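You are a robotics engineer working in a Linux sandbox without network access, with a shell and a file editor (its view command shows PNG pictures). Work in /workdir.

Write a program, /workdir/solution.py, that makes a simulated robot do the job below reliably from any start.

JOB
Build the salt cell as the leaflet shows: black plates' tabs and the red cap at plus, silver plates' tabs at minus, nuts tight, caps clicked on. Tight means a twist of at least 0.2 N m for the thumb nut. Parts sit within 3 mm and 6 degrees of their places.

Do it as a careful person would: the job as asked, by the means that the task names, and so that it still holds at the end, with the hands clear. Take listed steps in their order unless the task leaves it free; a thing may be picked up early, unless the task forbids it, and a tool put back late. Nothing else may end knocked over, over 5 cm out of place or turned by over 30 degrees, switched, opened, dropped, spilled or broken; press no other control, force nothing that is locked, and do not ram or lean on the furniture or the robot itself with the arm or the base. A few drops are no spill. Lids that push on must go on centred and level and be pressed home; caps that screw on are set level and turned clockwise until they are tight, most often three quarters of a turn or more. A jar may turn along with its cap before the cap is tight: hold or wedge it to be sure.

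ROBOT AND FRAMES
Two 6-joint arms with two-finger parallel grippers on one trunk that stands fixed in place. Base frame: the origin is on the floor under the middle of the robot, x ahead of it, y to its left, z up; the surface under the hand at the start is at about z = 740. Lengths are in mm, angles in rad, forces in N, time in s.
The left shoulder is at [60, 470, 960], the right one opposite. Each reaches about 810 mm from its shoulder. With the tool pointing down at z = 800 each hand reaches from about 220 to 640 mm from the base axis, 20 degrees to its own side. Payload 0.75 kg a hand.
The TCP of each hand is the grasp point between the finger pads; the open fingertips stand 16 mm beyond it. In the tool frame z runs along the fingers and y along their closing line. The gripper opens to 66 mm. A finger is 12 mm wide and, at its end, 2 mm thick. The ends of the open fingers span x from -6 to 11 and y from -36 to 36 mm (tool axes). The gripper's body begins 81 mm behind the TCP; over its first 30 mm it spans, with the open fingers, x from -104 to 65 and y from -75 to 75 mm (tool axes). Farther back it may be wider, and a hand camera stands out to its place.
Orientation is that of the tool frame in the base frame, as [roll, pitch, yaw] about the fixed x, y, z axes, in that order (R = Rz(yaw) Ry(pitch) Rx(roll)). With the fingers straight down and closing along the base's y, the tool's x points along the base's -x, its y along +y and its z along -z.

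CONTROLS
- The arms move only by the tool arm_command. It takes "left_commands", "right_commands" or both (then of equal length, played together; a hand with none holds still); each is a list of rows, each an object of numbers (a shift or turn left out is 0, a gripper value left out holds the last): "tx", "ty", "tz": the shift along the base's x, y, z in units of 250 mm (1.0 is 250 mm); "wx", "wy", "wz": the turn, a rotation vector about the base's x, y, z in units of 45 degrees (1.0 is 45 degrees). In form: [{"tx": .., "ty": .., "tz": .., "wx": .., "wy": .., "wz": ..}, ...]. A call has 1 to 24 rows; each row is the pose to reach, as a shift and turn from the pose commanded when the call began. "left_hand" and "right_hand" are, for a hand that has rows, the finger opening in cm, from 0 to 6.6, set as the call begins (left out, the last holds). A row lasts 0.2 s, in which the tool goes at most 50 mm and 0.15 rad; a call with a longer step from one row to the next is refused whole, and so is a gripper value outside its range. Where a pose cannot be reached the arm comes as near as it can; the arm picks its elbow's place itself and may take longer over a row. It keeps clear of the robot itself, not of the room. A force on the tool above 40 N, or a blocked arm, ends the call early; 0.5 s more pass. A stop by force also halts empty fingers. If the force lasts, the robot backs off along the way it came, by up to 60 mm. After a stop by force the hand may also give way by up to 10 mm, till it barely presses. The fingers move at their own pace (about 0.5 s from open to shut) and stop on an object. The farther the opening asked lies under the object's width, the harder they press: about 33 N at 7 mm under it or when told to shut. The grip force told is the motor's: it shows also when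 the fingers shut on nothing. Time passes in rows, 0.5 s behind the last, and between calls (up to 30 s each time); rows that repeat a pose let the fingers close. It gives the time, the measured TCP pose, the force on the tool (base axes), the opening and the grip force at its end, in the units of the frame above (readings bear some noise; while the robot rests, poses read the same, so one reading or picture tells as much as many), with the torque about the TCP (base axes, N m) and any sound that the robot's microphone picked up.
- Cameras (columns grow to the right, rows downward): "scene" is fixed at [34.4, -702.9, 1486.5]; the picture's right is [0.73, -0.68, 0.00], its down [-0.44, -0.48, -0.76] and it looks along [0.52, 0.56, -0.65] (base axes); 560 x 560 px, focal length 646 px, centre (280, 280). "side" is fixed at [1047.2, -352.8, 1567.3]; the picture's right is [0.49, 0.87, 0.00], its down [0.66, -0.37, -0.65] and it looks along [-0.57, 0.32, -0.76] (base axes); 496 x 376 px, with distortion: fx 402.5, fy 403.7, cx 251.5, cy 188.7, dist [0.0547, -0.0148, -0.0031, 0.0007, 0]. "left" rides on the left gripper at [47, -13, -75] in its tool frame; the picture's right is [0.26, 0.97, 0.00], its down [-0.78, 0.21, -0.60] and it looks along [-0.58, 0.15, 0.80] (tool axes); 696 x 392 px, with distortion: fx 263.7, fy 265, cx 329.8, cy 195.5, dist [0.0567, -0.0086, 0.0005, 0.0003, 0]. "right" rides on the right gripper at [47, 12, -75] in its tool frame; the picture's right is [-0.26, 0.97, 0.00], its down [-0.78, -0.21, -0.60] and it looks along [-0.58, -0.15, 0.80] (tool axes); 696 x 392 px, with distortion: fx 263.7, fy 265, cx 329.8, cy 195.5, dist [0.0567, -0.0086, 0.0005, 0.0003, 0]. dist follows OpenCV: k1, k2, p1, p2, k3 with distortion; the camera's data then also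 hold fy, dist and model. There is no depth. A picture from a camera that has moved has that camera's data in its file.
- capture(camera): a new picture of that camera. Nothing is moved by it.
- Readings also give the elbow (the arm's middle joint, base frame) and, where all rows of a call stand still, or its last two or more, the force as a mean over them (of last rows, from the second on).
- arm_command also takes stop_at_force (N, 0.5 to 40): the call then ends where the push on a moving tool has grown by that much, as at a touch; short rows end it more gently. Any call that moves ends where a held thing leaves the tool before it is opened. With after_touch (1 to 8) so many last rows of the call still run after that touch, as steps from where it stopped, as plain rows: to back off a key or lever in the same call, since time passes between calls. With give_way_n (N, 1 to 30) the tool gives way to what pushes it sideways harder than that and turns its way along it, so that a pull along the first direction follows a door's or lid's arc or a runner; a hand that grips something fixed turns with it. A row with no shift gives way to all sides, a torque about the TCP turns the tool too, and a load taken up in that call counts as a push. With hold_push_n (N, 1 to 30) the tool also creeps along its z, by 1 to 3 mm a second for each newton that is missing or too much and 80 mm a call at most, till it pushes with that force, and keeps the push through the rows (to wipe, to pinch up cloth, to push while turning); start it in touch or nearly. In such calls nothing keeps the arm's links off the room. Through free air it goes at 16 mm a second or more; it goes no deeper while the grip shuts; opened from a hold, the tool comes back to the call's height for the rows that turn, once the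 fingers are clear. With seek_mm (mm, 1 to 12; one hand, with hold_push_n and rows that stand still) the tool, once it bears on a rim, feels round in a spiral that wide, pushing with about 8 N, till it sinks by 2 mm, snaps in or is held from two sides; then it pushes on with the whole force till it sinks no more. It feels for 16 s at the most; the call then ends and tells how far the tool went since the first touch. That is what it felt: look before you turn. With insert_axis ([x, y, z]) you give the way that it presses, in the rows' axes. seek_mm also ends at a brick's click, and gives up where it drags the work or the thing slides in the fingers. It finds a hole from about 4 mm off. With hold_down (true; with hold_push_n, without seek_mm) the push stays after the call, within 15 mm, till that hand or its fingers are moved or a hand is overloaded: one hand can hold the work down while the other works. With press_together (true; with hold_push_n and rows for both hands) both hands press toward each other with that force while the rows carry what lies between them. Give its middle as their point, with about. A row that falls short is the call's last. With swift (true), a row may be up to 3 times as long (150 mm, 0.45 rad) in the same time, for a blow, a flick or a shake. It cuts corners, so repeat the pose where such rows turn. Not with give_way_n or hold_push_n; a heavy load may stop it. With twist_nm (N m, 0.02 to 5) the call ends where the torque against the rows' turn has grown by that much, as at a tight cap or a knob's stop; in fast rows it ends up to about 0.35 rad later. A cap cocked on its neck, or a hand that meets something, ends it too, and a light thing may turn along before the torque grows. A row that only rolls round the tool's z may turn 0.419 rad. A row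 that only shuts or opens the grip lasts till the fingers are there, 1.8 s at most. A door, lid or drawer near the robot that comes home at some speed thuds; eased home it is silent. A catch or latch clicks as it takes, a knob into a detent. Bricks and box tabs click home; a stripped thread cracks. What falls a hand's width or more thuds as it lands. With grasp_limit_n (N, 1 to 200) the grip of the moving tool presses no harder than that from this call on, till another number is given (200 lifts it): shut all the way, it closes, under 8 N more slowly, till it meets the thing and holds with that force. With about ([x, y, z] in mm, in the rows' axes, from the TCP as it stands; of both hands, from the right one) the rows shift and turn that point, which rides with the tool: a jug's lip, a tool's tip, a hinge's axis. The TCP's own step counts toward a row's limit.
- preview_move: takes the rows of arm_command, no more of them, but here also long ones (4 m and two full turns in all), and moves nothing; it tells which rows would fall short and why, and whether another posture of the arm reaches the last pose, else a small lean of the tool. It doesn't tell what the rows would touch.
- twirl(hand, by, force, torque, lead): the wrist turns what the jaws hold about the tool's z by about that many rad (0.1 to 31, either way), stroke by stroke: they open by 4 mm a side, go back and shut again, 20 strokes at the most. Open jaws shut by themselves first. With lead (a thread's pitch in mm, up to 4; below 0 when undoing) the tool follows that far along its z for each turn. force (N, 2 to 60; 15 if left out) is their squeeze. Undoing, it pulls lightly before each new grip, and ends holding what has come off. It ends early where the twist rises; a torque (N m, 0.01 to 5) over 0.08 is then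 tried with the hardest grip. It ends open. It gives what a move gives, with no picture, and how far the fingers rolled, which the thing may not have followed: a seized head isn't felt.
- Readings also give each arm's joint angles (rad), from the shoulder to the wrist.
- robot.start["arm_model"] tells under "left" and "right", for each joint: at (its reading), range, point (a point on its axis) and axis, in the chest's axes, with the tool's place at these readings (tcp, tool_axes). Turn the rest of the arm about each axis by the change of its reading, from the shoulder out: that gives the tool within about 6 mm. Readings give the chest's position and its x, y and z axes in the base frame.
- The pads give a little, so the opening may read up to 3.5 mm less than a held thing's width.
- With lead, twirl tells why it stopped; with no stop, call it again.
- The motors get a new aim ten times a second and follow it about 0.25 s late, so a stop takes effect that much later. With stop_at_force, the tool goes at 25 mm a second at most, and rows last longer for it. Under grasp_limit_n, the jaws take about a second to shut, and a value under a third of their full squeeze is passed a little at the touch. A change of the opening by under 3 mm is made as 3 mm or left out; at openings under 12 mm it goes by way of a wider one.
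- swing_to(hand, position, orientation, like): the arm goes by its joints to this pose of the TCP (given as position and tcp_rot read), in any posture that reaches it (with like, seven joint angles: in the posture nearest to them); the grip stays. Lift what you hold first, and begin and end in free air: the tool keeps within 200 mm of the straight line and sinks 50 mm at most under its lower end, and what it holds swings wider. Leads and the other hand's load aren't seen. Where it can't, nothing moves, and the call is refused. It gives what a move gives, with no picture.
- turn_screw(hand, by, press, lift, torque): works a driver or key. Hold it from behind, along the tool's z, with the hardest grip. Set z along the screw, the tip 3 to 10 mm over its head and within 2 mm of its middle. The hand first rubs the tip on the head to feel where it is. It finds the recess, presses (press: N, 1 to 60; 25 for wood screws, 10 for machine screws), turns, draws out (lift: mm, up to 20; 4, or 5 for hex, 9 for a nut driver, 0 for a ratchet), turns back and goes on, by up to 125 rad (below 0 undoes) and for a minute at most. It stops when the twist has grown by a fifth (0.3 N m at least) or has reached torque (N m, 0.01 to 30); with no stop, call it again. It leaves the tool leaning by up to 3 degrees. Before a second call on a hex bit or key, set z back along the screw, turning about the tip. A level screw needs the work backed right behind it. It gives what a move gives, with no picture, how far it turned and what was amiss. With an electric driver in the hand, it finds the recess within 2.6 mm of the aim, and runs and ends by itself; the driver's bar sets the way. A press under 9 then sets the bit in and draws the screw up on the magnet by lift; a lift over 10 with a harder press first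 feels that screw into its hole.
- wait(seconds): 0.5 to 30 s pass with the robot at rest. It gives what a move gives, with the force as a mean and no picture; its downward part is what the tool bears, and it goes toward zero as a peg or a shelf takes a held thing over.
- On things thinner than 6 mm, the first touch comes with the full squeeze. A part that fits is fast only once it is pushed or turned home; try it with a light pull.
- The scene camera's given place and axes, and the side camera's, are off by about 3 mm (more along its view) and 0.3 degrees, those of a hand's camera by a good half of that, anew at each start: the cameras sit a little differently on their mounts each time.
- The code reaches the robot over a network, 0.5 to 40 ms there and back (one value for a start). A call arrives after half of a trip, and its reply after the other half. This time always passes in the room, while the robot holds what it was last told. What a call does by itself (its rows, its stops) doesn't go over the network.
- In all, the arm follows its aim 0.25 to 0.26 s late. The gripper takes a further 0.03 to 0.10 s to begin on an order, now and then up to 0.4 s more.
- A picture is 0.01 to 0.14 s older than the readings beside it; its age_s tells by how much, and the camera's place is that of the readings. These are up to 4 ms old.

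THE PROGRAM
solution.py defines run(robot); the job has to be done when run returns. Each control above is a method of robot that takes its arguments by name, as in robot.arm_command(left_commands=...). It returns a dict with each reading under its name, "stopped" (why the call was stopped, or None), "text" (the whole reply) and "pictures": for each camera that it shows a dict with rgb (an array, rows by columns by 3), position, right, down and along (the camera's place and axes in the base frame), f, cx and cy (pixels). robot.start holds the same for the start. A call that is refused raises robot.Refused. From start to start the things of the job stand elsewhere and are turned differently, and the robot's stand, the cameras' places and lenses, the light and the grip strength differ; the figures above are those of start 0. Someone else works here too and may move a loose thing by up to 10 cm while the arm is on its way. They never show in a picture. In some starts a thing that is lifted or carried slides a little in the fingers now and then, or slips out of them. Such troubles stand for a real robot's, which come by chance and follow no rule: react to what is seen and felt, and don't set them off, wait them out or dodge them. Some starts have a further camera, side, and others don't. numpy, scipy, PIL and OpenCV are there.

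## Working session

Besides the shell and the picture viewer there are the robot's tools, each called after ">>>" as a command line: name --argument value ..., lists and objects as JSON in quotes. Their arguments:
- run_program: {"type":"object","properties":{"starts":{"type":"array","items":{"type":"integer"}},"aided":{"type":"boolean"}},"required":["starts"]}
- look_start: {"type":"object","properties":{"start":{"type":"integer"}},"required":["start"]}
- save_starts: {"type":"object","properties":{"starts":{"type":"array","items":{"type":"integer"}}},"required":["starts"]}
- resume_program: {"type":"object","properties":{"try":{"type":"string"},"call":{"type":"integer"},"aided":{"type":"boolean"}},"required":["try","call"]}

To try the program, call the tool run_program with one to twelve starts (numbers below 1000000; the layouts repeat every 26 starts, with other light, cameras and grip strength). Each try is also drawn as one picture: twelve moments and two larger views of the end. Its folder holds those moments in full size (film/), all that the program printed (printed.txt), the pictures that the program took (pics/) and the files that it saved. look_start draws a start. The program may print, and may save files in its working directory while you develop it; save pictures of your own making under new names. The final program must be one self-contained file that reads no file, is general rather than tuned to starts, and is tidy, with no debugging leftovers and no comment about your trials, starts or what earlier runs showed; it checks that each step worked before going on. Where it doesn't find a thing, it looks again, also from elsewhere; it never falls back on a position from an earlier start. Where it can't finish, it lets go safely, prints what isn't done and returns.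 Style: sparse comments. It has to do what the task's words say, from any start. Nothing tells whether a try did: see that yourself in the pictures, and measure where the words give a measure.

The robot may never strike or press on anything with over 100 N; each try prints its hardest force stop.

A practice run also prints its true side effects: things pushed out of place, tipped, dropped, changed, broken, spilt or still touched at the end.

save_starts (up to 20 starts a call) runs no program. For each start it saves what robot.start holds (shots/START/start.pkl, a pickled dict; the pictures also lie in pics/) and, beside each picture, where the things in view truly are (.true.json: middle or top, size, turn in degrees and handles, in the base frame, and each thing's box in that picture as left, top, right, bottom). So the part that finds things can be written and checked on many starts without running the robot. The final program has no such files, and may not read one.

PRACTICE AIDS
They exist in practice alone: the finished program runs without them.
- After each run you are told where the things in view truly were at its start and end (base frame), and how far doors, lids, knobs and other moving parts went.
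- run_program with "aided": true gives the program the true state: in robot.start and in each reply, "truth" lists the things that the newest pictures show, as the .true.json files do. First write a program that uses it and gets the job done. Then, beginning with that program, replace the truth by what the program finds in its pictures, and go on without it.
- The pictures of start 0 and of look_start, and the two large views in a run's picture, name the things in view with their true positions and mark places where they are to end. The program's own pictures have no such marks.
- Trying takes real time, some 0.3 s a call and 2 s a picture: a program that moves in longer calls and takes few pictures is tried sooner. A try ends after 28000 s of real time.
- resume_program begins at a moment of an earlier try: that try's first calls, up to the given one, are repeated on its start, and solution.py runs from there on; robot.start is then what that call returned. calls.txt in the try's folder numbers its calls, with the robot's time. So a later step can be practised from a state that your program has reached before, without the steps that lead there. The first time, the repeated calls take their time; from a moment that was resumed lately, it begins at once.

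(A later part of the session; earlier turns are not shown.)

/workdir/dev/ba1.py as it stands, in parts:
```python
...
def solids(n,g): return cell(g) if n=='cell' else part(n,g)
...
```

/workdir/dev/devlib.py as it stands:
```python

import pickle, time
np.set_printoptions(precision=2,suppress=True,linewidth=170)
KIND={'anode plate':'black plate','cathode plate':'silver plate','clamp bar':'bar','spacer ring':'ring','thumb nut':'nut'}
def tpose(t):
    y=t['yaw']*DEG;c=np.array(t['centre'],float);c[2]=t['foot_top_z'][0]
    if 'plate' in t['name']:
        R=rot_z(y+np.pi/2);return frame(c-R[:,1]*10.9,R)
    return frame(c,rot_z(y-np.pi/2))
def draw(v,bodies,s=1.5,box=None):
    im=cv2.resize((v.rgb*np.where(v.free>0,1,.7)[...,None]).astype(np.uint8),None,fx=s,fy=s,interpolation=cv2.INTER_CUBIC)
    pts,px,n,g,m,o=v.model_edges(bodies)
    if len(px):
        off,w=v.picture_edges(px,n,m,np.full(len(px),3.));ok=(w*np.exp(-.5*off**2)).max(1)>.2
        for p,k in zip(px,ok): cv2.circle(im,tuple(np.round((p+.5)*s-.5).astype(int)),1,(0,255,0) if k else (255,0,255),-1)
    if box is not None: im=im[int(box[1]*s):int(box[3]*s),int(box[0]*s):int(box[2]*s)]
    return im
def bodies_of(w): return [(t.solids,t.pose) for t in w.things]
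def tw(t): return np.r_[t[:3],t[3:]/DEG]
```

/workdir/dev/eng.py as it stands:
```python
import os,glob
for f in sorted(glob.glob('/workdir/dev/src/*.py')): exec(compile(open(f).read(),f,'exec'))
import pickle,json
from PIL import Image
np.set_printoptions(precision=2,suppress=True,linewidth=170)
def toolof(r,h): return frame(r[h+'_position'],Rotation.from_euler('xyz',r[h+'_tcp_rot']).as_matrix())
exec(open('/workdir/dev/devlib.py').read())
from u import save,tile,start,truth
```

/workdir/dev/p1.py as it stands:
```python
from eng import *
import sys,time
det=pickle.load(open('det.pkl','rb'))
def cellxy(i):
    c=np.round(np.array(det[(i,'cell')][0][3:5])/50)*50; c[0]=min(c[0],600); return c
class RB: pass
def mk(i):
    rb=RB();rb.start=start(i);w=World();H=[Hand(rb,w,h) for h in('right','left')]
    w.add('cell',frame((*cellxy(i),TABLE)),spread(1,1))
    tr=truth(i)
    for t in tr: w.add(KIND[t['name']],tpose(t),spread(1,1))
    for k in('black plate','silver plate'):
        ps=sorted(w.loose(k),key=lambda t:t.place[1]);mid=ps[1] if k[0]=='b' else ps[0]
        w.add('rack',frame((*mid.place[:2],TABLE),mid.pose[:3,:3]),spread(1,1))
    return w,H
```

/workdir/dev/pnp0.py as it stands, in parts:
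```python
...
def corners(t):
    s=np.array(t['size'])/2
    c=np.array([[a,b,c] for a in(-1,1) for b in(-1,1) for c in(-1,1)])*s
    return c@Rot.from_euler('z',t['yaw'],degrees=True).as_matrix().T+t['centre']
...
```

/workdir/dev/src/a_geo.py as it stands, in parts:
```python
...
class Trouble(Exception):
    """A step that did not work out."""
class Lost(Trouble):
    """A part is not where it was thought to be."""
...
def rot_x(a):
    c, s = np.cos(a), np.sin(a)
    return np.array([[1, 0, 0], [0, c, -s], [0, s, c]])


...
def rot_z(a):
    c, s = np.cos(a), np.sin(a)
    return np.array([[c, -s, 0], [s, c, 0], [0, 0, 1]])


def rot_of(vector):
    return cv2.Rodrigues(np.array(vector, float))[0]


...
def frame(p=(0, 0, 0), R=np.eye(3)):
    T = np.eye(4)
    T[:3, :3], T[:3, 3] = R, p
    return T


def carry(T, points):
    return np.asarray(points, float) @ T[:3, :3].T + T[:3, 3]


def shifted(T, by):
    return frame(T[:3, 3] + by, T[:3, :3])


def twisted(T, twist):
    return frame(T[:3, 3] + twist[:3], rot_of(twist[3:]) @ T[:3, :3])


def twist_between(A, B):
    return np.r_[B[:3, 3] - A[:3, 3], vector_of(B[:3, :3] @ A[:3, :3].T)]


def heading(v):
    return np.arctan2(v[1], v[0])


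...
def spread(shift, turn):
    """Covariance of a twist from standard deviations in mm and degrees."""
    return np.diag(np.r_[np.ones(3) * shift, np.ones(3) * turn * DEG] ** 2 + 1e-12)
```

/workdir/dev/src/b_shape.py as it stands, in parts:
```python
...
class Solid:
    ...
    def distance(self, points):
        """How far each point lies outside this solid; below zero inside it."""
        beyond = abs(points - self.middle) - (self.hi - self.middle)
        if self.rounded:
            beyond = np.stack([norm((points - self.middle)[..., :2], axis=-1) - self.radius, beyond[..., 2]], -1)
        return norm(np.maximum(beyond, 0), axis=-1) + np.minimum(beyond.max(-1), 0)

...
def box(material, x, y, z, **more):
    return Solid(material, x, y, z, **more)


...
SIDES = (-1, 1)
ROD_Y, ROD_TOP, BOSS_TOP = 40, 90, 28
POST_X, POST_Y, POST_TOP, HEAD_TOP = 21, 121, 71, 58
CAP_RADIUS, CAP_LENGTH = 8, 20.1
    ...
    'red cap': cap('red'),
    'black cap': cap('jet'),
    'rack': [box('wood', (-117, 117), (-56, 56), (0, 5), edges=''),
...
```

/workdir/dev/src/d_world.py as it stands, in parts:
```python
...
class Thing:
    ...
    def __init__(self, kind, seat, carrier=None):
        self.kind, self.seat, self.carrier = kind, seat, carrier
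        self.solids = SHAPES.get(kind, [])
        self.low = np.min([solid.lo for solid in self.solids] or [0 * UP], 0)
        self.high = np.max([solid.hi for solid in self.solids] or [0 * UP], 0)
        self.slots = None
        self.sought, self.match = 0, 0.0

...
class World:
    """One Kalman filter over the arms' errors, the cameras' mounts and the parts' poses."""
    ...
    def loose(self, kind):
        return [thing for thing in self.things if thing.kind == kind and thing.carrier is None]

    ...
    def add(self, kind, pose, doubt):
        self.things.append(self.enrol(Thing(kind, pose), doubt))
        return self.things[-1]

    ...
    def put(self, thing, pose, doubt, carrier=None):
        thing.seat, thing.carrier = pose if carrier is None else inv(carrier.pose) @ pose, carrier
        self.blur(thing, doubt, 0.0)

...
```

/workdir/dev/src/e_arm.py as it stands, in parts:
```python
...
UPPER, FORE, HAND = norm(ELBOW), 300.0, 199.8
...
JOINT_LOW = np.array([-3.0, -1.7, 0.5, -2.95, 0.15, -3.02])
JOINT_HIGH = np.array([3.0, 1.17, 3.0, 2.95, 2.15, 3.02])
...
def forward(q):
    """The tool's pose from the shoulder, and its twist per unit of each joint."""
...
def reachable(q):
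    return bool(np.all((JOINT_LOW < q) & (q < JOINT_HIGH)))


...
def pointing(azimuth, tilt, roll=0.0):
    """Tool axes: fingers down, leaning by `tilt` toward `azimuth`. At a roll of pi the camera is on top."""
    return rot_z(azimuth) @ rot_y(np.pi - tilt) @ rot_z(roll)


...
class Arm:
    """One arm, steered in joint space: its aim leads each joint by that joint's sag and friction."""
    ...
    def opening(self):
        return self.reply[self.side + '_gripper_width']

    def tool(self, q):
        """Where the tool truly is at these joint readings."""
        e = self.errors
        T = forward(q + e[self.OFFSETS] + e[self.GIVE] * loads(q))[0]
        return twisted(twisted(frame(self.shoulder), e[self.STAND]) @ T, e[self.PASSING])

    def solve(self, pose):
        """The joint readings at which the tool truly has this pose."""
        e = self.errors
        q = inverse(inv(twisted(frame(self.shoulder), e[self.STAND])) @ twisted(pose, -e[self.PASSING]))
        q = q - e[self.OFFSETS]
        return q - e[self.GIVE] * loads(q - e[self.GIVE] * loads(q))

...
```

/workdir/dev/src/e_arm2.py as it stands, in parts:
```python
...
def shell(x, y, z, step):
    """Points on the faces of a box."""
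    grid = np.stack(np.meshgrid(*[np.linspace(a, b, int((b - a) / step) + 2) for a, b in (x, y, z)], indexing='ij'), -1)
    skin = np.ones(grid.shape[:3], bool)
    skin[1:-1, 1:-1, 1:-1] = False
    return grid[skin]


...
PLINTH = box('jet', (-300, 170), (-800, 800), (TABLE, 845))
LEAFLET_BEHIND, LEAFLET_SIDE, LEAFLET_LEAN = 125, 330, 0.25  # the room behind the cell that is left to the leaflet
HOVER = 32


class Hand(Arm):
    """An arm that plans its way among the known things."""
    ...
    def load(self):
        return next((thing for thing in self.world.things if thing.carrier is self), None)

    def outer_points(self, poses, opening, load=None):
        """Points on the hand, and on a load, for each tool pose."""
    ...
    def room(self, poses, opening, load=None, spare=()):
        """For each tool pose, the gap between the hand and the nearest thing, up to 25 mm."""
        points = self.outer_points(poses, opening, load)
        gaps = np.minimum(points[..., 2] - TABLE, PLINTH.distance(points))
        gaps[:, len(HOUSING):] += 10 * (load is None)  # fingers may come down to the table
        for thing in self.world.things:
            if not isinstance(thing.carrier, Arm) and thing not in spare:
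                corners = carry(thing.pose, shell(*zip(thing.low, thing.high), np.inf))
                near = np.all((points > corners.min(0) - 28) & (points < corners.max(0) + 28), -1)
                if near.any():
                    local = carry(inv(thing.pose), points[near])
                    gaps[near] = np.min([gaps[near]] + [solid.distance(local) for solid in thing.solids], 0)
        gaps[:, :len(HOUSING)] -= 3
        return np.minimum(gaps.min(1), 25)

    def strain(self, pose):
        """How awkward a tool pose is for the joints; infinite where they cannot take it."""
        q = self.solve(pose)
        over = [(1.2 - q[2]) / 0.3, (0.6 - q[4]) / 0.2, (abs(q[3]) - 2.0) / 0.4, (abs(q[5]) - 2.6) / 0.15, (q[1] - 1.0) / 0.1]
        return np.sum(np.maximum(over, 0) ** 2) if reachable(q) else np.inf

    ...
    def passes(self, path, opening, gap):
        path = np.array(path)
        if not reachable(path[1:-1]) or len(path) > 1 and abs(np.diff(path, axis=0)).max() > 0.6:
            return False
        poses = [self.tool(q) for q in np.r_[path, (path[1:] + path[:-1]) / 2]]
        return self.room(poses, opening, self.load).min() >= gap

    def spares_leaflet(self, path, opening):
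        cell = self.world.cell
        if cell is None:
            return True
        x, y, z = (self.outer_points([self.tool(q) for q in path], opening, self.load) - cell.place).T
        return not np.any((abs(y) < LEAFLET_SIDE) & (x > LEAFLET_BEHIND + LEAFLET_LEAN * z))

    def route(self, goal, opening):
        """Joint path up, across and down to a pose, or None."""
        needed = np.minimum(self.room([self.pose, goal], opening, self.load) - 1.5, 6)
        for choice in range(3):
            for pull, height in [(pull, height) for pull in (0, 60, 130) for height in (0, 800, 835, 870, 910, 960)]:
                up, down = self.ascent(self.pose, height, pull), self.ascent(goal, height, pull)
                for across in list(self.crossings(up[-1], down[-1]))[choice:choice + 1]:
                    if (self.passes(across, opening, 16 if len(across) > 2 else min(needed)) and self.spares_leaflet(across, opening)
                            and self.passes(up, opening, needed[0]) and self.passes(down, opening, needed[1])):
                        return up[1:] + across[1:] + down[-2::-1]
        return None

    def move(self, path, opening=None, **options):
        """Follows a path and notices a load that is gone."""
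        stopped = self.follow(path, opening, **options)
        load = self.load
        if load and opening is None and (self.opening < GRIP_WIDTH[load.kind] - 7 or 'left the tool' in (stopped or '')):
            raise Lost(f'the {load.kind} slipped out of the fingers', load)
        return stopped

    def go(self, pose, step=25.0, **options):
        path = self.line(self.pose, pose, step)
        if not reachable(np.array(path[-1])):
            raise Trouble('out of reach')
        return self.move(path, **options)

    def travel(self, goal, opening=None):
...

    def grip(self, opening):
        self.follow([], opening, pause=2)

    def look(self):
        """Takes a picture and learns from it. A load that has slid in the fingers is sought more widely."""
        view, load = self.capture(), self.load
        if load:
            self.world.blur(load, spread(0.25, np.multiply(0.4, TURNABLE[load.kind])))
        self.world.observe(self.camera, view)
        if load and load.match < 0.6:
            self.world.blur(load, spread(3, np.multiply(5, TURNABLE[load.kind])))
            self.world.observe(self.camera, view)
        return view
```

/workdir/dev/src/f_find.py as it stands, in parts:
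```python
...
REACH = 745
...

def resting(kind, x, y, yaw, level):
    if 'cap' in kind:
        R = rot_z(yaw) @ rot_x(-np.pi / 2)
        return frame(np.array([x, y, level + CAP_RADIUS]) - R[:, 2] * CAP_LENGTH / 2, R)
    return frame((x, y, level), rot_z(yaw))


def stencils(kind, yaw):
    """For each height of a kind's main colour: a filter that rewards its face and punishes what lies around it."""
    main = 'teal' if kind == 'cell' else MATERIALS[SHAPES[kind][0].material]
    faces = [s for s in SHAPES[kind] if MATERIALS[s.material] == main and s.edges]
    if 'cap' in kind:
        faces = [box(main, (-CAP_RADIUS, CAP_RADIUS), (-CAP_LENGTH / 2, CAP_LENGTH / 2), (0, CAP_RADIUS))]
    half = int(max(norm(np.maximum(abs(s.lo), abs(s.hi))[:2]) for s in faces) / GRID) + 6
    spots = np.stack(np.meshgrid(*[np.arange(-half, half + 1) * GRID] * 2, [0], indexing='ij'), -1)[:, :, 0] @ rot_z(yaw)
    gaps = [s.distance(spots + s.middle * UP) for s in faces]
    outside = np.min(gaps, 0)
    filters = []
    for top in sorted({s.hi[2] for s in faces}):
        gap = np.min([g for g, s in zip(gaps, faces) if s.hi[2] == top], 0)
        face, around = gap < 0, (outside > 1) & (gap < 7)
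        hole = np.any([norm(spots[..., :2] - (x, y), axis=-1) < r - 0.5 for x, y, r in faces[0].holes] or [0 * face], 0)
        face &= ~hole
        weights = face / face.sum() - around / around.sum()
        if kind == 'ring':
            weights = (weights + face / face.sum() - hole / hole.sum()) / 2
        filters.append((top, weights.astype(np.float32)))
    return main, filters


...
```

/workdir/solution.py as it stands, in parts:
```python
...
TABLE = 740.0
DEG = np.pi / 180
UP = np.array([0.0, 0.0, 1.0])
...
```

```bash
cd /workdir/dev; cat > src/g_plan.py <<'E'


# ---------------------------------------------------------------- choosing grips

PAD = np.concatenate([np.linspace(a, b, 150) for a, b in (
    ((-17.8, 0, -30), (-2.7, 0, 16.4)), ((-2.7, 0, 16.4), (9.3, 0, 16.4)), ((9.3, 0, 16.4), (17.2, 0, -30)))])
TILTS = {np.pi: (12, 20, 28, 35, 39, 42), 0: (0, 12, 25, 35, 45, 52)}  # with the camera on top, and underneath
Grip = namedtuple('Grip', 'cost seat exact')
Leg = namedtuple('Leg', 'cost hand part turn seat berth', defaults=[None] * 5)


def twins(kind, pose):
    """The turns about the upright that leave a part as it is."""
    step = PARTS[kind].symmetry if abs(pose[2, 2]) > 0.7 else 360
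    return [frame(R=rot_z(a * DEG)) for a in range(0, 360, step)]


def grips(kind, level):
    """The ways to hold a kind that rests at this height: pinched along its x, with the tool leaning along its y.

    Only with the camera on top is the view good enough for exact work.
    """
    rest = resting(kind, 0, 0, 0, level)
    found = []
    for side in (1,) if len(twins(kind, rest)) > 1 else SIDES:
        spot = carry(rest, np.multiply(PARTS[kind].spot, [1, side, 1]))
        for roll, tilt in [(roll, tilt) for roll in TILTS for tilt in TILTS[roll]]:
            R = pointing(side * np.pi / 2, tilt * DEG, roll)
            below = PAD @ R[2] < (PAD @ R[2]).min() + min(PARTS[kind].bite, spot[2] - TABLE - 0.3)
            middle = PAD[np.nonzero(np.diff(below))[0]].mean(0)
            found.append(Grip(((tilt - 33) / 20) ** 2, inv(frame(spot - R @ middle, R)) @ rest, roll > 0))
    return sorted(found, key=lambda grip: grip.cost)


class Approach:
    """Tool poses to come down on from `rise` above. What they cost is worked out in full only when asked for."""

    def __init__(self, hand, poses, opening, rise, spare):
        self.hand, self.opening, self.spare = hand, opening, spare
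        self.columns = [[shifted(pose, h * UP) for h in np.linspace(0, rise, int(rise / 30) + 2)] for pose in poses]
        self.costs = np.array([hand.strain(pose) for pose in poses])
        self.rolls = np.array([hand.solve(pose)[5] for pose in poses])
        self.settled = np.zeros(len(poses), bool)

    def settle(self, index):
        if not self.settled[index]:
            column = self.columns[index]
            gap = self.hand.room(column, self.opening, spare=self.spare).min()
            self.costs[index] = max(self.costs[index], self.hand.strain(column[-1]) - 2, np.inf if gap < 1 else 0)
            self.costs[index] += (max(8 - gap, 0) / 3) ** 2 + 3 * self.hand.nears_leaflet(column, self.opening)
            self.settled[index] = True


class Errand:
    """Taking a kind of part to one of several berths."""

    def __init__(self, kind, berths, rise=HOVER, spare=(), exact=False):
        self.kind, self.berths, self.rise, self.spare, self.exact = kind, berths, rise, list(spare), exact
        self.endings = {}

    def leg(self, hands, part, pose=None):
        """The cheapest way to do it in one go, from where the part lies or from `pose`."""
        pose = part.pose if pose is None else pose
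        turns, opening = twins(self.kind, pose), PARTS[self.kind].opening
        level = max(round(carry(pose, part.corners)[:, 2].min()), TABLE)
        best = Leg(np.inf)
        for hand in hands:
            if max(norm((place[:3, 3] - hand.shoulder)[:2]) for place in (pose, self.berths[0])) > REACH + 50:
                continue
            for grip in grips(self.kind, level):
                if grip.cost >= best.cost or self.exact and not grip.exact:
                    continue
                key = hand, grip.seat.round(3).tobytes()
                if key not in self.endings:
                    poses = [berth @ inv(grip.seat) for berth in self.berths]
                    self.endings[key] = Approach(hand, poses, opening, self.rise, self.spare + [part])
                end = self.endings[key]
                if grip.cost + end.costs.min() >= best.cost:
                    continue
                start = Approach(hand, [pose @ turn @ inv(grip.seat) for turn in turns], opening, HOVER, [part])
                winding = 0.3 * abs(start.rolls[:, None] - end.rolls) + 0.1 * abs(start.rolls[:, None] - hand.q[5])
                while True:
                    costs = grip.cost + start.costs[:, None] + end.costs + winding
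                    i, j = np.unravel_index(costs.argmin(), costs.shape)
                    if costs[i, j] >= best.cost:
                        break
                    if start.settled[i] and end.settled[j]:
                        best = Leg(costs[i, j], hand, part, turns[i], grip.seat, self.berths[j])
                    start.settle(i)
                    end.settle(j)
        return best


def free_places(world, hands, part, spare):
    """Poses for a part on the table between the arms, the most promising first."""
    rest = resting(part.kind, 0, 0, 0, TABLE)
    turns = twins(part.kind, rest)
    poses = np.array([resting(part.kind, x, y, yaw * DEG, TABLE) for x in range(250, 520, 20)
                      for y in range(-260, 261, 20) for yaw in range(0, 360 // len(turns), 15)])
    rim = shell(*zip(part.low, part.high), 20) @ poses[:, :3, :3].transpose(0, 2, 1) + poses[:, None, :3, 3]
    gaps = np.full(len(poses), 60.0)
    for thing in world.things:
        if thing not in spare:
            middle = carry(thing.pose, (thing.low + thing.high) / 2)
            local = carry(inv(thing.pose), rim * [1, 1, 0] + middle * UP)
            gaps = np.minimum(gaps, box('wood', *zip(thing.low, thing.high)).distance(local).min(1))
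    costs = np.where(gaps < 12, np.inf, (np.maximum(45 - gaps, 0) / 20) ** 2)
    seat = next(grip.seat for grip in grips(part.kind, TABLE + 10) if grip.exact)
    wrists = np.array([carry(turn @ inv(seat), -HAND * UP) for turn in turns])
    wrists = wrists @ poses[:, :3, :3].transpose(0, 2, 1) + poses[:, None, :3, 3]
    for hand in hands:
        costs += (np.maximum(norm(wrists - hand.shoulder, axis=-1).min(1) - 440, 0) / 70) ** 2
    return [poses[index] for index in np.argsort(costs) if costs[index] < np.inf]
E
cat > src/h_task.py <<'E'


# ---------------------------------------------------------------- handling parts

FAIR = 7  # a leg that costs more than this is better done in two


class Fitter:
    """Picks parts up and puts them down."""

    def __init__(self, robot):
        self.robot, self.world = robot, World()
        self.hands = [Hand(robot, self.world, side) for side in ('right', 'left')]

    def engage(self, hand):
        for other in self.hands:
            if other is not hand:
                other.park()

    def pick(self, leg):
        hand, part, facts = leg.hand, leg.part, PARTS[leg.part.kind]

        def over(height):
            return shifted(part.pose @ leg.turn @ inv(leg.seat), height * UP)

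        self.engage(hand)
        hand.travel(over(HOVER), facts.opening)
        for _ in range(3):
            hand.look()
            if part.match < 0.5:
                raise Lost(f'the {part.kind} is not where it was', part)
            if norm(twist_between(hand.pose, over(HOVER))[:2]) < 6:
                break
            hand.go(over(HOVER))
        hand.move([hand.solve(over(height)) for height in (22, 14, 9, 5, 1)], touch=True)
        hand.grip(0)
        if abs(hand.opening - facts.width) > 4:
            hand.grip(facts.opening)
            hand.go(over(HOVER))
            raise Lost(f'the {part.kind} was missed', part)
        seat = inv(hand.pose) @ part.pose @ leg.turn
        R = rot_of(np.cross(seat[:3, 0], leg.seat[:3, 0])) @ seat[:3, :3]
        spot = carry(inv(leg.seat), leg.seat[:3, 3] * 0 + [0, 0, 12])
        spot[0] = 0
        self.world.put(part, hand.pose @ frame(carry(seat, spot) * [1, 0, 1] - R @ spot, R),
                       spread(1, np.multiply(1.5, facts.play)), hand)
        hand.go(shifted(hand.pose, HOVER * UP), step=16)

    def release(self, hand, rest, doubt, carrier=None):
        part = hand.load
        hand.grip(PARTS[part.kind].opening)
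        self.world.put(part, rest, doubt, carrier)

    def set_down(self, leg):
        hand, part = leg.hand, leg.part

        def over(height):
            return shifted(leg.berth @ inv(part.seat), height * UP)

        hand.travel(over(HOVER))
        hand.look()
        hand.move([hand.solve(over(height)) for height in (22, 14, 9, 5, 2)], touch=True)
        slip = twist_between(leg.berth, part.pose) * [1, 1, 0, 0, 0, 1]
        self.release(hand, twisted(leg.berth, slip), lying(part.kind, 2.0, 2.0))
        hand.go(shifted(hand.pose, HOVER * UP), step=16)
        hand.look()

    def relay(self, errand, part, places, spare=()):
        """The first of two legs by way of one of these places, with the cost of both."""
        legs = []
        for place in places:
            second = errand.leg(self.hands, part, place)
            if second.cost < np.inf:
                berths = [place @ turn for turn in twins(part.kind, place)]
                first = Errand(part.kind, berths, spare=spare).leg(self.hands, part)
                legs.append(first._replace(cost=first.cost + second.cost))
            if sum(leg.cost < np.inf for leg in legs) > 3 or legs and legs[-1].cost < FAIR:
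                break
        return min(legs, key=cost_of, default=Leg(np.inf))

    def relay_plate(self, errand, plate):
        """A plate cannot be pinched well on the table, so it is passed on over the bar."""
        bar, = self.world.loose('bar')
        lift = frame(bar.high * UP)
        if bar.place[2] < TABLE + 5:
            leg = self.relay(errand, plate, [bar.pose @ turn @ lift @ frame(R=rot_z(a * DEG))
                                             for a in (0, 10, -10) for turn in twins('bar', bar.pose)], [bar])
            if leg.cost < 4 * FAIR:
                return leg
        places = free_places(self.world, self.hands, plate, [bar])
        while places:
            leg = self.relay(errand, plate, [place @ lift for place in places[:40]], [bar])
            if leg.cost < np.inf:
                under = leg.berth @ inv(lift)
                trestle = Errand('bar', [under @ turn for turn in twins('bar', under)]).leg(self.hands, bar)
                if trestle.cost < np.inf:
                    return trestle._replace(cost=leg.cost)
            places = places[40:]
        return Leg(np.inf)

    def fetch(self, errand):
        """Gets a part into a grip that suits the errand, by way of the table if need be."""
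        for _ in range(4):
            parts = sorted(self.world.loose(errand.kind), key=lambda part: norm(part.place - self.hands[0].shoulder))
            direct = relay = Leg(np.inf)
            for part in parts:
                if direct.cost > FAIR:
                    direct = min(direct, errand.leg(self.hands, part), key=cost_of)
            for part in parts:
                if direct.cost > FAIR and relay.cost > 2 * FAIR:
                    leg = (self.relay_plate(errand, part) if 'plate' in part.kind else
                           self.relay(errand, part, free_places(self.world, self.hands, part, [part])[:60]))
                    relay = min(relay, leg, key=cost_of)
            if direct.cost < relay.cost + FAIR:
                self.pick(direct)
                return direct
            if relay.cost == np.inf:
                break
            self.pick(relay)
            self.set_down(relay)
        raise Trouble(f'no way was found to take a {errand.kind}')


def cost_of(leg):
    return leg.cost
E
python - <<'E'
p='/workdir/dev/src/b_shape.py';s=open(p).read()
s+='''
# How many there are, the width between the pads, the opening to come down with, the pinched spot, that spot's height over
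# the fingertips, how freely it turns in the grip about its own axes, and the turn (degrees) that leaves it the same.
Part = namedtuple('Part', 'count width opening spot bite play symmetry')
PARTS = {
    'black plate': Part(3, 50, 66, (0, -33, 1), 4.3, (1, 0.5, 0.5), 360),
    'silver plate': Part(2, 50, 66, (0, -33, 1), 4.3, (1, 0.5, 0.5), 360),
    'bar': Part(1, 28, 46, (0, -33, 4), 4.0, (1, 0.5, 0.5), 180),
    'ring': Part(8, 17, 34, (0, 0, 4), 3.7, (0.3, 0.1, 0), 12),
    'nut': Part(2, 24, 42, (0, 0, 9), 5.5, (0.3, 0.1, 0), 12),
    'red cap': Part(1, 16, 34, (0, 0, 11), 5.5, (1, 0.3, 0), 12),
    'black cap': Part(1, 16, 34, (0, 0, 11), 5.5, (1, 0.3, 0), 12),
}


def resting(kind, x, y, yaw, level):
    if 'cap' in kind:
        R = rot_z(yaw) @ rot_x(-np.pi / 2)
        return frame(np.array([x, y, level + CAP_RADIUS]) - R[:, 2] * CAP_LENGTH / 2, R)
    return frame((x, y, level), rot_z(yaw))


def lying(kind, shift, turn):
    """The doubt, in its own axes, about a thing that rests on a level face."""
    if 'cap' in kind:
        return spread([shift, 0.1, shift], [0.1, turn, 0])
    return spread([shift, shift, 0.1], [0.05, 0.05, turn * (kind not in ('ring', 'nut'))])
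'''
open(p,'w').write(s)
p='/workdir/dev/src/f_find.py';s=open(p).read()
a=s.index("def resting");b=s.index("def stencils")
s=s[:a]+s[b:];open(p,'w').write(s)
p='/workdir/dev/src/d_world.py';s=open(p).read()
s=s.replace("        self.slots = None\n        self.sought","        self.corners = np.stack(np.meshgrid(*zip(self.low, self.high)), -1).reshape(-1, 3)\n        self.slots = None\n        self.sought")
open(p,'w').write(s)
p='/workdir/dev/src/e_arm2.py';s=open(p).read()
s=s.replace("corners = carry(thing.pose, shell(*zip(thing.low, thing.high), np.inf))\n                near = np.all((points > corners.min(0) - 28) & (points < corners.max(0) + 28), -1)\n                if near.any():\n                    local = carry(inv(thing.pose), points[near])\n                    gaps[near] = np.min([gaps[near]] + [solid.distance(local) for solid in thing.solids], 0)",
"""corners = carry(thing.pose, thing.corners)
                low, high = corners.min(0) - 28, corners.max(0) + 28
                if np.all((low < highest) & (high > lowest)):
                    near = np.all((points > low) & (points < high), -1)
                    local = carry(inv(thing.pose), points[near])
                    gaps[near] = np.min([gaps[near]] + [solid.distance(local) for solid in thing.solids], 0)""")
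s=s.replace("        for thing in self.world.things:\n            if not isinstance","        lowest, highest = points.min((0, 1)), points.max((0, 1))\n        for thing in self.world.things:\n            if not isinstance")
a=s.index("    def spares_leaflet");b=s.index("    def route")
s=s[:a]+'''    def nears_leaflet(self, poses, opening, load=None):
        cell = self.world.cell
        if cell is None:
            return False
        x, y, z = (self.outer_points(poses, opening, load) - cell.place).T
        return np.any((abs(y) < LEAFLET_SIDE) & (x > LEAFLET_BEHIND + LEAFLET_LEAN * z))

'''+s[b:]
s=s.replace("""                    if (self.passes(across, opening, 16 if len(across) > 2 else min(needed)) and self.spares_leaflet(across, opening)
""","""                    if (self.passes(across, opening, 16 if len(across) > 2 else min(needed))
                            and not self.nears_leaflet([self.tool(q) for q in across], opening, self.load)
""")
s=s.replace("GRIP_WIDTH[load.kind]","PARTS[load.kind].width").replace("TURNABLE[load.kind]","PARTS[load.kind].play")
s=s.replace("    def grip(self","""    def park(self):
        q = np.r_[HOME, self.q[5]]
        if abs(q - self.q).max() > 0.1:
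            self.travel(self.tool(q))

    def grip(self""").replace("HOVER = 32\n","HOVER = 32\nHOME = (0, -0.1, 2.1, 0, 1.0)\n")
open(p,'w').write(s)
E
cat > src/i_build.py <<'E'


# ---------------------------------------------------------------- the job

NOSE = 2 * DEG  # a plate comes down with its near hole first


def stack():
    """The leaflet's layers from the bottom up: each one's kind and its place in the cell's frame."""
    layers, level = [], BOSS_TOP
    for kind in ('black plate', 'silver plate') * 2:
        layers += [(kind, (0, 0, level))] + [('ring', (0, side * ROD_Y, level + 2)) for side in (1, -1)]
        level += 10
    layers += [('black plate', (0, 0, level)), ('bar', (0, 0, level + 2))]
    return layers + [('nut', (0, side * ROD_Y, level + 10)) for side in (1, -1)]


class Builder(Fitter):
    def errand(self, kind, place, top):
        cell = self.world.cell
        berths = [cell.pose @ frame(place) @ turn for turn in twins(kind, frame())]
        below = [thing for thing in self.world.things if thing.carrier is cell and thing.kind not in ('nut', 'red cap', 'black cap')]
        return Errand(kind, berths, top - place[2] + 25, below, exact=True)

    def thread(self, leg, top):
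        """Pokes at the tips till the held part's holes take them. Gives the tool's pose for a height over the tips."""
        hand, part, cell = leg.hand, leg.part, self.world.cell
        berth = inv(cell.pose) @ leg.berth
        holes = np.array([(x, y, 0) for x, y, _ in part.solids[0].holes] or [0 * UP])
        tips = carry(berth, holes) * [1, 1, 0] + top * UP
        aside = np.zeros(3)

        def over(height, nose=0.0):
            lean = frame(holes[0], rot_x(nose * (len(holes) > 1))) @ frame(-holes[0])
            return cell.pose @ shifted(berth, aside + (top - berth[2, 3] + height) * UP) @ lean @ inv(part.seat)

        def offsets():
            return carry(inv(cell.pose) @ part.pose, holes) - tips

        hand.travel(over(22, NOSE))
        hand.look()
        for attempt in range(16):
            if attempt % 4 == 0:
                hand.go(over(10, NOSE), step=13)
                hand.look()
            hand.move([hand.solve(over(height, NOSE)) for height in (11, 7, 4, 1, -2, -5, -8)[attempt % 4 == 0:]], touch=True)
            felt = offsets()
            hand.look()
            seen = offsets()
            LOG('poke', attempt, felt.ravel(), seen.ravel(), aside[:2], round(part.match, 2))
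            if np.all(seen[:, 2] < [-4, -1.8][:len(holes)]) and np.all(norm(seen[:, :2], axis=1) < 3):
                aside[:] = 0
                return over
            aside[:2] -= 0.4 * np.clip(seen[:, :2].mean(0), -3, 3)
            hand.go(over(8, NOSE), step=10)
        raise Trouble(f'the {part.kind} does not go on')

    def lay(self, kind, place):
        leg = self.fetch(self.errand(kind, place, ROD_TOP))
        hand, part, cell = leg.hand, leg.part, self.world.cell
        rest = inv(cell.pose) @ leg.berth
        over = self.thread(leg, ROD_TOP)
        for _ in range(3):
            hand.go(over(place[2] - ROD_TOP + 2), step=9, touch=True)
            LOG('low', (part.place - carry(cell.pose, place)))
            if part.place[2] < carry(cell.pose, place)[2] + 7:
                break
            hand.look()
        self.release(hand, cell.pose @ rest, spread([0.5, 0.5, 0.3], [0.1, 0.1, 0.4]), cell)
        hand.go(over(15), step=25)
        hand.look()
        LOG('laid', kind, part.sought, round(part.match, 2), part.seat[:3, 3] - place)
E
cat > p2.py <<'E'
exec(open('p1.py').read())
def LOG(*a): pass
T=[0,0]
def follow(self,path,opening=None,pause=0,touch=False,**o):
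    n=0;q=self.q
    for t in path:
        st=twist_between(forward(q)[0],forward(t)[0]);n+=int(max(norm(st[:3])/47,norm(st[3:])/.14))+1;q=t
        if not np.all((JOINT_LOW-.035<t)&(t<JOINT_HIGH+.035)): print('   LIMIT',t)
    T[0]+=.2*(n+pause+2)+.5
    self.q=q;self.pose=self.tool(q)
    if opening is not None:
        self.reply=dict(self.reply);self.reply[self.side+'_gripper_width']=opening or WID[0]
Arm.follow=follow
def look(self):
    T[1]+=1
    for t in self.world.things: t.match=1;t.sought=50
Hand.look=look
WID=[0];pk=Fitter.pick
def pick(self,leg):
    WID[0]=PARTS[leg.part.kind].width
    P=leg.part.pose@leg.turn@inv(leg.seat);Q=leg.berth@inv(leg.seat)
    if V or leg.cost>FAIR*1.5: print('   %s %s %s->%s cost %.1f tilt %.0f %s'%(leg.hand.side,leg.part.kind,leg.part.place[:2].round(),leg.berth[:2,3].round(),leg.cost,np.arccos(-P[2,2])/DEG,'top' if P[2,0]>.01 else 'under'),leg.hand.solve(P)[2:],leg.hand.solve(Q)[2:],'t %.0f'%T[0])
    N[0]+=1;pk(self,leg)
Fitter.pick=pick
V=len(sys.argv)==2
for i in map(int,sys.argv[1:]):
    b=Builder.__new__(Builder);b.world,b.hands=mk(i);T[:]=0,0;N=[0];t0=time.time();rng=np.random.default_rng(i)
    for k in('red cap','black cap'):
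        d=det[(i,k)][0];x,y=d[3:5]
        if not(240<x<500 and abs(y)<250) or min(norm(t.place[:2]-(x,y)) for t in b.world.things)<35:
            while True:
                x,y=rng.uniform(280,460),rng.uniform(-150,150)
                if min(norm(t.place[:2]-(x,y)) for t in b.world.things)>45: break
        b.world.add(k,resting(k,x,y,rng.uniform(0,6.28),TABLE),spread(1,1))
    for kind,place in stack()+[('red cap',(POST_X,POST_Y,HEAD_TOP)),('black cap',(-POST_X,POST_Y,HEAD_TOP))]:
        try: b.lay(kind,place)
        except Trouble as e:
            print('  ',i,'FAIL',kind,e.args[0],[t.place[:2].round() for t in b.world.loose(kind)])
            for h in b.hands:
                if h.load: b.world.put(h.load,b.world.cell.pose@frame(place),spread(1,1),b.world.cell)
    print(i,'robot s %.0f looks %d picks %d cpu %.0f'%(*T,N[0],time.time()-t0),flush=True)
E
python p2.py 0
```

```text
   right bar [ 600. -439.]->[290. -20.] cost 12.0 tilt 12 under [ 1.58  0.03  0.68 -0.12] [ 1.    0.15  1.31 -2.45] t 0
   left black plate [601. 128.]->[290. -20.] cost 9.8 tilt 12 under [ 0.9   0.07  1.02 -0.33] [ 0.88 -0.19  1.32  2.1 ] t 22
   right black plate [290. -20.]->[ 550. -100.] cost 4.1 tilt 20 top [0.88 0.26 1.44 0.78] [1.02 0.36 1.03 1.9 ] t 45Traceback (most recent call last):
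  File "/workdir/dev/p2.py", line 36, in <module>
    try: b.lay(kind,place)
         ~~~~~^^^^^^^^^^^^
  File "/workdir/dev/src/i_build.py", line 62, in lay
    over = self.thread(leg, ROD_TOP)
  File "/workdir/dev/src/i_build.py", line 50, in thread
    LOG('poke', attempt, felt.ravel(), seen.ravel(), aside[:2], round(part.match, 2))
    ^^^
NameError: name 'LOG' is not defined. Did you mean: 'Leg'?
```

```bash
cd /workdir/dev; cat >> devlib.py <<'E'
def LOG(*a): print('   ',*a)
E
python - <<'E'
p='/workdir/dev/src/g_plan.py';s=open(p).read()
s=s.replace("""        costs += (np.maximum(norm(wrists - hand.shoulder, axis=-1).min(1) - 440, 0) / 70) ** 2
""","""        stretch = np.maximum(norm(wrists - hand.shoulder, axis=-1) - 480, 0) / 60
        costs += (stretch ** 2 + (np.maximum(PLINTH.hi[0] + 65 - wrists[..., 0], 0) / 15) ** 2).min(1)
""")
open(p,'w').write(s)
p='/workdir/dev/p2.py';s=open(p).read()
s=s.replace("def LOG(*a): pass","import eng;eng.LOG=lambda *a:None")
open(p,'w').write(s)
E
python p2.py 0
```

```text
   right bar [ 600. -439.]->[250.   0.] cost 16.7 tilt 12 under [ 1.58  0.03  0.68 -0.12] [ 1.72  0.16  0.6  -0.57] t 0
   left black plate [601. 128.]->[250.   0.] cost 9.9 tilt 12 top [0.95 0.07 0.99 2.8 ] [0.72 0.04 1.51 0.17] t 20
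   right black plate [250.   0.]->[ 550. -100.] cost 0.7 tilt 42 top [2.   1.65 0.51 0.82] [1.22 0.91 0.91 1.4 ] t 50
   0 FAIL black plate out of reach [array([648., 281.]), array([624., 204.])]
   right ring [ 359. -393.]->[550. -60.] cost 0.7 tilt 39 top [ 2.18 -0.87  0.89 -0.5 ] [ 1.18 -0.77  0.65 -1.87] t 75
   0 FAIL ring out of reach [array([442., 304.]), array([ 468., -301.]), array([323., -66.]), array([652., -59.]), array([562., 433.]), array([ 362., -323.]), array([463., 146.])]
   right ring [ 362. -323.]->[ 550. -140.] cost 0.4 tilt 35 top [ 2.14 -0.87  0.82 -0.64] [ 1.24 -0.74  0.86 -1.6 ] t 101
   0 FAIL ring out of reach [array([442., 304.]), array([ 468., -301.]), array([323., -66.]), array([652., -59.]), array([562., 433.]), array([463., 146.])]
   right silver plate [ 577. -281.]->[ 550. -100.] cost 3.7 tilt 20 top [ 1.69 -0.2   0.48 -2.72] [1.01 0.36 1.05 1.91] t 119
   0 FAIL silver plate out of reach [array([ 588., -360.])]
   right ring [ 468. -301.]->[550. -60.] cost 0.7 tilt 39 top [ 1.84 -1.    0.84 -0.88] [ 1.18 -0.76  0.66 -1.89] t 142
   0 FAIL ring out of reach [array([442., 304.]), array([323., -66.]), array([652., -59.]), array([562., 433.]), array([463., 146.])]
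   right ring [323. -66.]->[ 550. -140.] cost 0.4 tilt 35 top [ 1.18 -0.53  1.37 -0.83] [ 1.24 -0.73  0.87 -1.62] t 170
   0 FAIL ring out of reach [array([442., 304.]), array([652., -59.]), array([562., 433.]), array([463., 146.])]
   left black plate [624. 204.]->[250.   0.] cost 12.7 tilt 12 under [ 1.06  0.04  0.93 -0.18] [ 0.79  0.04  1.47 -2.97] t 187
   right black plate [250.   0.]->[ 550. -100.] cost 0.8 tilt 42 top [2.   1.65 0.51 0.82] [1.22 0.89 0.93 1.43] t 209
   0 FAIL black plate out of reach [array([648., 281.])]
   left ring [463. 146.]->[550. -60.] cost 6.2 tilt 42 top [1.56 1.02 0.88 1.06] [0.68 0.41 0.66 2.53] t 237
   0 FAIL ring out of reach [array([442., 304.]), array([652., -59.]), array([562., 433.])]
   left ring [442. 304.]->[330. -60.] cost 0.4 tilt 35 under [ 2.02 -1.08  0.67  2.21] [ 1.21 -0.76  0.82  1.55] t 268
   right ring [330. -60.]->[ 550. -140.] cost 0.2 tilt 35 top [1.82 1.1  0.57 1.21] [1.19 0.71 0.95 1.59] t 287
   0 FAIL ring out of reach [array([652., -59.]), array([562., 433.])]
   right silver plate [ 588. -360.]->[ 550. -100.] cost 9.3 tilt 28 top [ 1.87 -0.21  0.2  -2.86] [1.1  0.53 1.   1.77] t 307
   0 FAIL silver plate out of reach []
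   left ring [562. 433.]->[550. -60.] cost 5.4 tilt 42 top [1.68 1.11 0.8  1.02] [0.68 0.4  0.67 2.54] t 339
   0 FAIL ring out of reach [array([652., -59.])]
   0 FAIL ring no way was found to take a ring [array([652., -59.])]
   left black plate [648. 281.]->[250.   0.] cost 12.7 tilt 12 under [ 1.11  0.    0.9  -0.02] [ 0.79  0.04  1.47 -2.97] t 359
   right black plate [250.  -0.]->[ 550. -100.] cost 0.7 tilt 42 top [2.   1.65 0.51 0.82] [1.22 0.86 0.96 1.47] t 385
   0 FAIL black plate out of reach []
   right bar [250.   0.]->[ 550. -100.] cost 5.4 tilt 42 top [2.08 2.03 0.42 0.63] [1.22 0.86 0.96 1.48] t 407
   0 FAIL bar out of reach []
   right nut [ 445. -197.]->[550. -60.] cost 0.4 tilt 35 top [1.89 1.11 0.59 1.14] [1.18 0.51 0.67 2.26] t 424
   0 FAIL nut out of reach [array([ 425., -116.])]
   right nut [ 425. -116.]->[ 550. -140.] cost 0.2 tilt 35 top [1.73 1.01 0.62 1.29] [1.18 0.68 1.   1.64] t 440
   0 FAIL nut out of reach []
   left red cap [424.  17.]->[273. 130.] cost 5.1 tilt 25 under [ 1.35  0.17  0.53 -0.34] [ 2.09 -0.89  0.47  1.77] t 456
   left red cap [273. 130.]->[571.  21.] cost 3.2 tilt 12 top [1.7  0.17 0.96 0.62] [ 1.33 -2.22  0.77  2.52] t 480
   0 FAIL red cap out of reach []
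   right black cap [309.  33.]->[ 273. -130.] cost 4.6 tilt 25 under [ 1.31 -0.53  0.86  1.48] [ 1.54 -0.28  1.22  2.62] t 498
   right black cap [ 273. -130.]->[529.  21.] cost 3.7 tilt 12 top [ 1.7  -0.17  0.96 -0.62] [ 1.29 -2.1   0.81  2.45] t 521
   0 FAIL black cap out of reach []
0 robot s 544 looks 89 picks 24 cpu 51
```

```bash
cd /workdir/dev; python - <<'E'
p='/workdir/dev/src/e_arm2.py';s=open(p).read()
s=s.replace("over = [(1.2 - q[2]) / 0.3, (0.6 - q[4]) / 0.2,","over = [(1.2 - q[2]) / 0.2, (0.58 - q[4]) / 0.1,")
open(p,'w').write(s)
p='/workdir/dev/src/i_build.py';s=open(p).read()
s=s.replace("""        self.release(hand, cell.pose @ rest, spread([0.5, 0.5, 0.3], [0.1, 0.1, 0.4]), cell)
        hand.go(over(15), step=25)
""","""        clear = over(15)
        self.release(hand, cell.pose @ rest, spread([0.5, 0.5, 0.3], [0.1, 0.1, 0.4]), cell)
        hand.go(clear)
""")
open(p,'w').write(s)
E
cat > p3.py <<'E'
exec(open('p1.py').read())
import eng
eng.TILTS[0]=(0,12,25,32,36,40,44,48,52,55)
for i in range(26):
    w,H=mk(i)
    for r in w.loose('ring'):
        if r.place[0]<500: continue
        best=(np.inf,)
        for h in H:
            if norm((r.place-h.shoulder)[:2])>790: continue
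            for g in grips('ring',740):
                P=[r.pose@t@inv(g.seat) for t in turns(5)] if 0 else [r.pose@frame(R=rot_z(a*DEG))@inv(g.seat) for a in range(0,360,6)]
                A=Approach(h,P,34,HOVER,[r])
                for j in np.argsort(A.costs):
                    if A.costs[j]>=best[0]: break
                    A.settle(j)
                    if A.costs[j]<best[0]: best=(A.costs[j],h.side,'tilt %.0f'%(np.arccos(-P[j][2,2])/DEG),g.exact,'az %.0f'%(heading(P[j][:3,2])/DEG),'q2 %.2f'%h.solve(P[j])[2],'gap %.1f'%h.room(A.columns[j],34,spare=[r]).min())
        if best[0]>3: print(i,r.place[:2],r.place[:2]-w.cell.place[:2],'%.1f'%best[0],*best[1:],flush=True)
E
python p3.py
```

```text
0 [652. -59.] [102.  41.] inf
2 [694. 234.] [144. 334.] 4.8 left tilt 40 False az -43 q2 0.99 gap 10.8
3 [ 632. -157.] [82. -7.] 4.7 right tilt 25 False az 6 q2 0.85 gap 5.4
3 [ 651. -112.] [101.  38.] 8.0 right tilt 44 False az 56 q2 0.91 gap 1.7
4 [ 698. -153.] [148.  -3.] 11.5 right tilt 44 False az 17 q2 0.84 gap 11.6
9 [641.  94.] [ 91. 144.] 5.7 left tilt 44 False az -58 q2 0.90 gap 4.1
14 [664. -83.] [114.  67.] inf
21 [ 654. -141.] [104.   9.] 3.4 right tilt 36 False az 43 q2 0.94 gap 5.0
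21 [ 686. -207.] [136. -57.] 4.6 right tilt 48 False az 51 q2 1.04 gap 11.7
21 [ 734. -497.] [ 184. -347.] 4.4 right tilt 44 False az -29 q2 1.03 gap 7.9
22 [635. -65.] [ 85. 135.] inf
22 [ 685. -198.] [135.   2.] 5.1 right tilt 44 False az 49 q2 0.99 gap 11.6
23 [748. 291.] [198. 391.] 7.2 left tilt 52 False az -37 q2 0.89 gap 6.2
25 [ 700. -388.] [ 150. -288.] 3.2 right tilt 35 True az -21 q2 1.12 gap 9.8
25 [696. 147.] [146. 247.] 13.4 left tilt 44 False az -17 q2 0.83 gap 4.1
```

```bash
cd /workdir/dev; cat > p4.py <<'E'
exec(open('p1.py').read())
for i,xy in ((0,(652,-59)),(14,(664,-83)),(22,(635,-65)),(3,(651,-112)),(4,(698,-153)),(25,(696,147)),(9,(641,94))):
    w,H=mk(i);r=min(w.loose('ring'),key=lambda t:norm(t.place[:2]-xy))
    for roll in (-30,-20,-10,0,10,20,30,150,160,170,180,190,200,210):
      res=[]
      for h in H:
        if norm((r.place-h.shoulder)[:2])>790: continue
        rad=heading(r.place-h.shoulder)
        for tilt in range(24,60,2):
            for az in range(-45,46,3):
                R=pointing(rad+az*DEG,tilt*DEG,roll*DEG)
                below=PAD@R[2]<(PAD@R[2]).min()+4+abs(R[2,1])*5
                mid=PAD[np.nonzero(np.diff(below))[0]].mean(0)
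                P=frame(r.place+(4+abs(R[2,1])*6)*UP-R@mid,R);q=h.solve(P)
                if reachable(q) and q[2]>.6 and q[4]>.3: res.append((h.room([P,shifted(P,20*UP)],28,spare=[r]).min(),q[2],h.side,tilt,az))
      if res:
        b=max(res,key=lambda x:min(x[0],9)+6*min(x[1],1))
        if b[0]>-3: print(i,xy,'roll',roll,'gap %.1f q2 %.2f'%b[:2],*b[2:],flush=True)
E
python p4.py
```

```text
14 (664, -83) roll -20 gap -2.2 q2 0.86 right 46 0
14 (664, -83) roll -10 gap -1.6 q2 0.88 right 48 9
14 (664, -83) roll 0 gap -2.1 q2 0.88 right 48 9
14 (664, -83) roll 10 gap -0.1 q2 0.85 right 46 6
14 (664, -83) roll 20 gap 2.2 q2 0.83 right 46 9
14 (664, -83) roll 30 gap 2.7 q2 0.85 right 46 -9
3 (651, -112) roll -30 gap -0.6 q2 1.02 right 42 6
3 (651, -112) roll -20 gap -0.2 q2 1.01 right 42 6
3 (651, -112) roll -10 gap 4.5 q2 0.81 right 42 30
3 (651, -112) roll 0 gap 6.9 q2 0.72 right 32 -9
3 (651, -112) roll 10 gap 9.3 q2 0.74 right 32 0
3 (651, -112) roll 20 gap 8.3 q2 0.87 right 36 3
3 (651, -112) roll 30 gap 6.7 q2 0.85 right 38 18
3 (651, -112) roll 150 gap -1.5 q2 0.94 right 42 21
3 (651, -112) roll 160 gap -1.9 q2 0.91 right 36 3
3 (651, -112) roll 170 gap 2.0 q2 0.77 right 36 24
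3 (651, -112) roll 180 gap 3.5 q2 0.77 right 36 24
3 (651, -112) roll 190 gap 0.6 q2 0.79 right 32 -6
3 (651, -112) roll 200 gap 5.8 q2 0.73 right 30 0
3 (651, -112) roll 210 gap 6.0 q2 0.73 right 30 6
4 (698, -153) roll -30 gap 6.0 q2 0.91 right 46 6
4 (698, -153) roll -20 gap 7.7 q2 0.89 right 48 15
4 (698, -153) roll -10 gap 9.6 q2 0.86 right 44 0
4 (698, -153) roll 0 gap 11.3 q2 0.86 right 44 0
4 (698, -153) roll 10 gap 9.1 q2 0.91 right 46 -3
4 (698, -153) roll 20 gap 7.8 q2 0.91 right 46 -3
4 (698, -153) roll 30 gap 6.0 q2 0.91 right 46 3
4 (698, -153) roll 150 gap 5.7 q2 0.80 right 40 0
4 (698, -153) roll 160 gap 3.9 q2 0.79 right 40 3
4 (698, -153) roll 170 gap -1.9 q2 0.82 right 42 9
25 (696, 147) roll -30 gap 6.0 q2 0.90 left 46 6
25 (696, 147) roll -20 gap 7.8 q2 0.85 left 46 15
25 (696, 147) roll -10 gap 7.8 q2 0.80 left 42 0
25 (696, 147) roll 0 gap 7.1 q2 0.80 left 42 0
25 (696, 147) roll 10 gap 5.0 q2 0.80 left 42 0
25 (696, 147) roll 20 gap 4.1 q2 0.81 left 42 0
25 (696, 147) roll 30 gap 4.3 q2 0.81 left 42 0
25 (696, 147) roll 150 gap -0.7 q2 0.84 left 44 12
25 (696, 147) roll 180 gap -1.8 q2 0.84 left 42 3
25 (696, 147) roll 200 gap -1.6 q2 0.83 left 42 3
25 (696, 147) roll 210 gap -0.4 q2 0.83 left 42 6
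9 (641, 94) roll -30 gap 6.0 q2 0.94 left 46 -24
9 (641, 94) roll -20 gap 8.1 q2 0.82 left 42 -27
9 (641, 94) roll -10 gap 8.0 q2 0.83 left 42 -27
9 (641, 94) roll 0 gap 6.2 q2 0.83 left 40 -24
9 (641, 94) roll 10 gap 4.0 q2 0.83 left 40 -24
9 (641, 94) roll 20 gap 2.7 q2 0.80 left 40 -27
9 (641, 94) roll 30 gap 2.4 q2 0.89 left 46 -30
9 (641, 94) roll 150 gap 3.5 q2 0.82 left 38 -24
9 (641, 94) roll 160 gap 4.7 q2 0.76 left 36 -24
9 (641, 94) roll 170 gap 3.1 q2 0.79 left 36 -21
9 (641, 94) roll 180 gap 2.4 q2 0.79 left 36 -21
9 (641, 94) roll 190 gap 0.5 q2 0.85 left 38 -21
9 (641, 94) roll 200 gap 1.9 q2 0.76 left 36 -24
9 (641, 94) roll 210 gap 1.1 q2 0.81 left 38 -24
```

```bash
cd /workdir/dev; cat > p5.py <<'E'
exec(open('p1.py').read())
for i,xy in ((0,(652,-59)),(14,(664,-83)),(22,(635,-65))):
    w,H=mk(i);r=min(w.loose('ring'),key=lambda t:norm(t.place[:2]-xy));h=H[0];rad=heading(r.place-h.shoulder)
    w.things=[t for t in w.things if norm((t.place-r.place)[:2])<260]
    for op in (0,66):
      tips=np.array([[x,s*(op/2+y),16.4] for x in(-2.7,9.3) for s in(-1,1) for y in(0,2)]);out=[]
      for roll in range(-180,180,15):
        C=[]
        for tilt in range(28,66,3):
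            for az in range(-45,50,5):
                R=pointing(rad+az*DEG,tilt*DEG,roll*DEG);t=tips[np.argmin(tips@R[2])]
                P=frame(r.place+7*UP-R@t,R);q=h.solve(P)
                if reachable(q) and q[2]>.6 and q[4]>.25: C.append((P,q[2],tilt,az))
        if C:
            g=h.room([c[0] for c in C],op,spare=[r]);j=np.argmax(np.minimum(g,12)+6*np.minimum([c[1] for c in C],1))
            out.append((round(g[j],1),roll,round(C[j][1],2),*C[j][2:]))
      print(i,'op',op,[tuple(map(float,o)) for o in sorted(out)[::-1][:5]],flush=True)
E
python p5.py
```

```text
0 op 0 [(6.7, 45.0, 0.81, 46.0, 10.0), (4.4, 30.0, 0.81, 46.0, 10.0), (-0.3, -15.0, 0.83, 46.0, -5.0), (-0.5, 15.0, 0.91, 49.0, 5.0), (-0.6, 60.0, 0.82, 46.0, 10.0)]
0 op 66 [(9.6, 45.0, 0.84, 55.0, 25.0), (5.0, -15.0, 0.81, 49.0, 5.0), (3.0, -30.0, 0.85, 52.0, 5.0), (1.5, 60.0, 0.83, 52.0, -5.0), (1.0, 150.0, 0.85, 49.0, 0.0)]
14 op 0 [(6.7, 60.0, 0.8, 43.0, 5.0), (6.7, 30.0, 0.87, 49.0, 15.0), (5.6, 45.0, 0.88, 46.0, -5.0), (3.1, 15.0, 0.87, 46.0, 5.0), (1.6, 0.0, 0.79, 43.0, 5.0)]
14 op 66 [(11.1, 90.0, 0.77, 49.0, 10.0), (9.0, -90.0, 0.78, 49.0, 5.0), (8.6, -15.0, 0.86, 52.0, 10.0), (8.4, 75.0, 0.79, 49.0, 0.0), (8.0, 60.0, 0.8, 49.0, 5.0)]
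22 op 0 [(-2.0, 75.0, 0.83, 43.0, 20.0), (-2.1, -120.0, 0.79, 40.0, 20.0), (-2.7, 60.0, 0.74, 37.0, 10.0), (-2.8, 90.0, 0.84, 43.0, 20.0), (-2.9, -135.0, 0.75, 37.0, 15.0)]
22 op 66 [(2.9, 60.0, 0.74, 46.0, 25.0), (2.5, -150.0, 0.78, 40.0, 25.0), (1.7, 75.0, 0.76, 49.0, 25.0), (1.3, -120.0, 0.81, 49.0, 30.0), (-0.5, -135.0, 0.82, 46.0, 30.0)]
```

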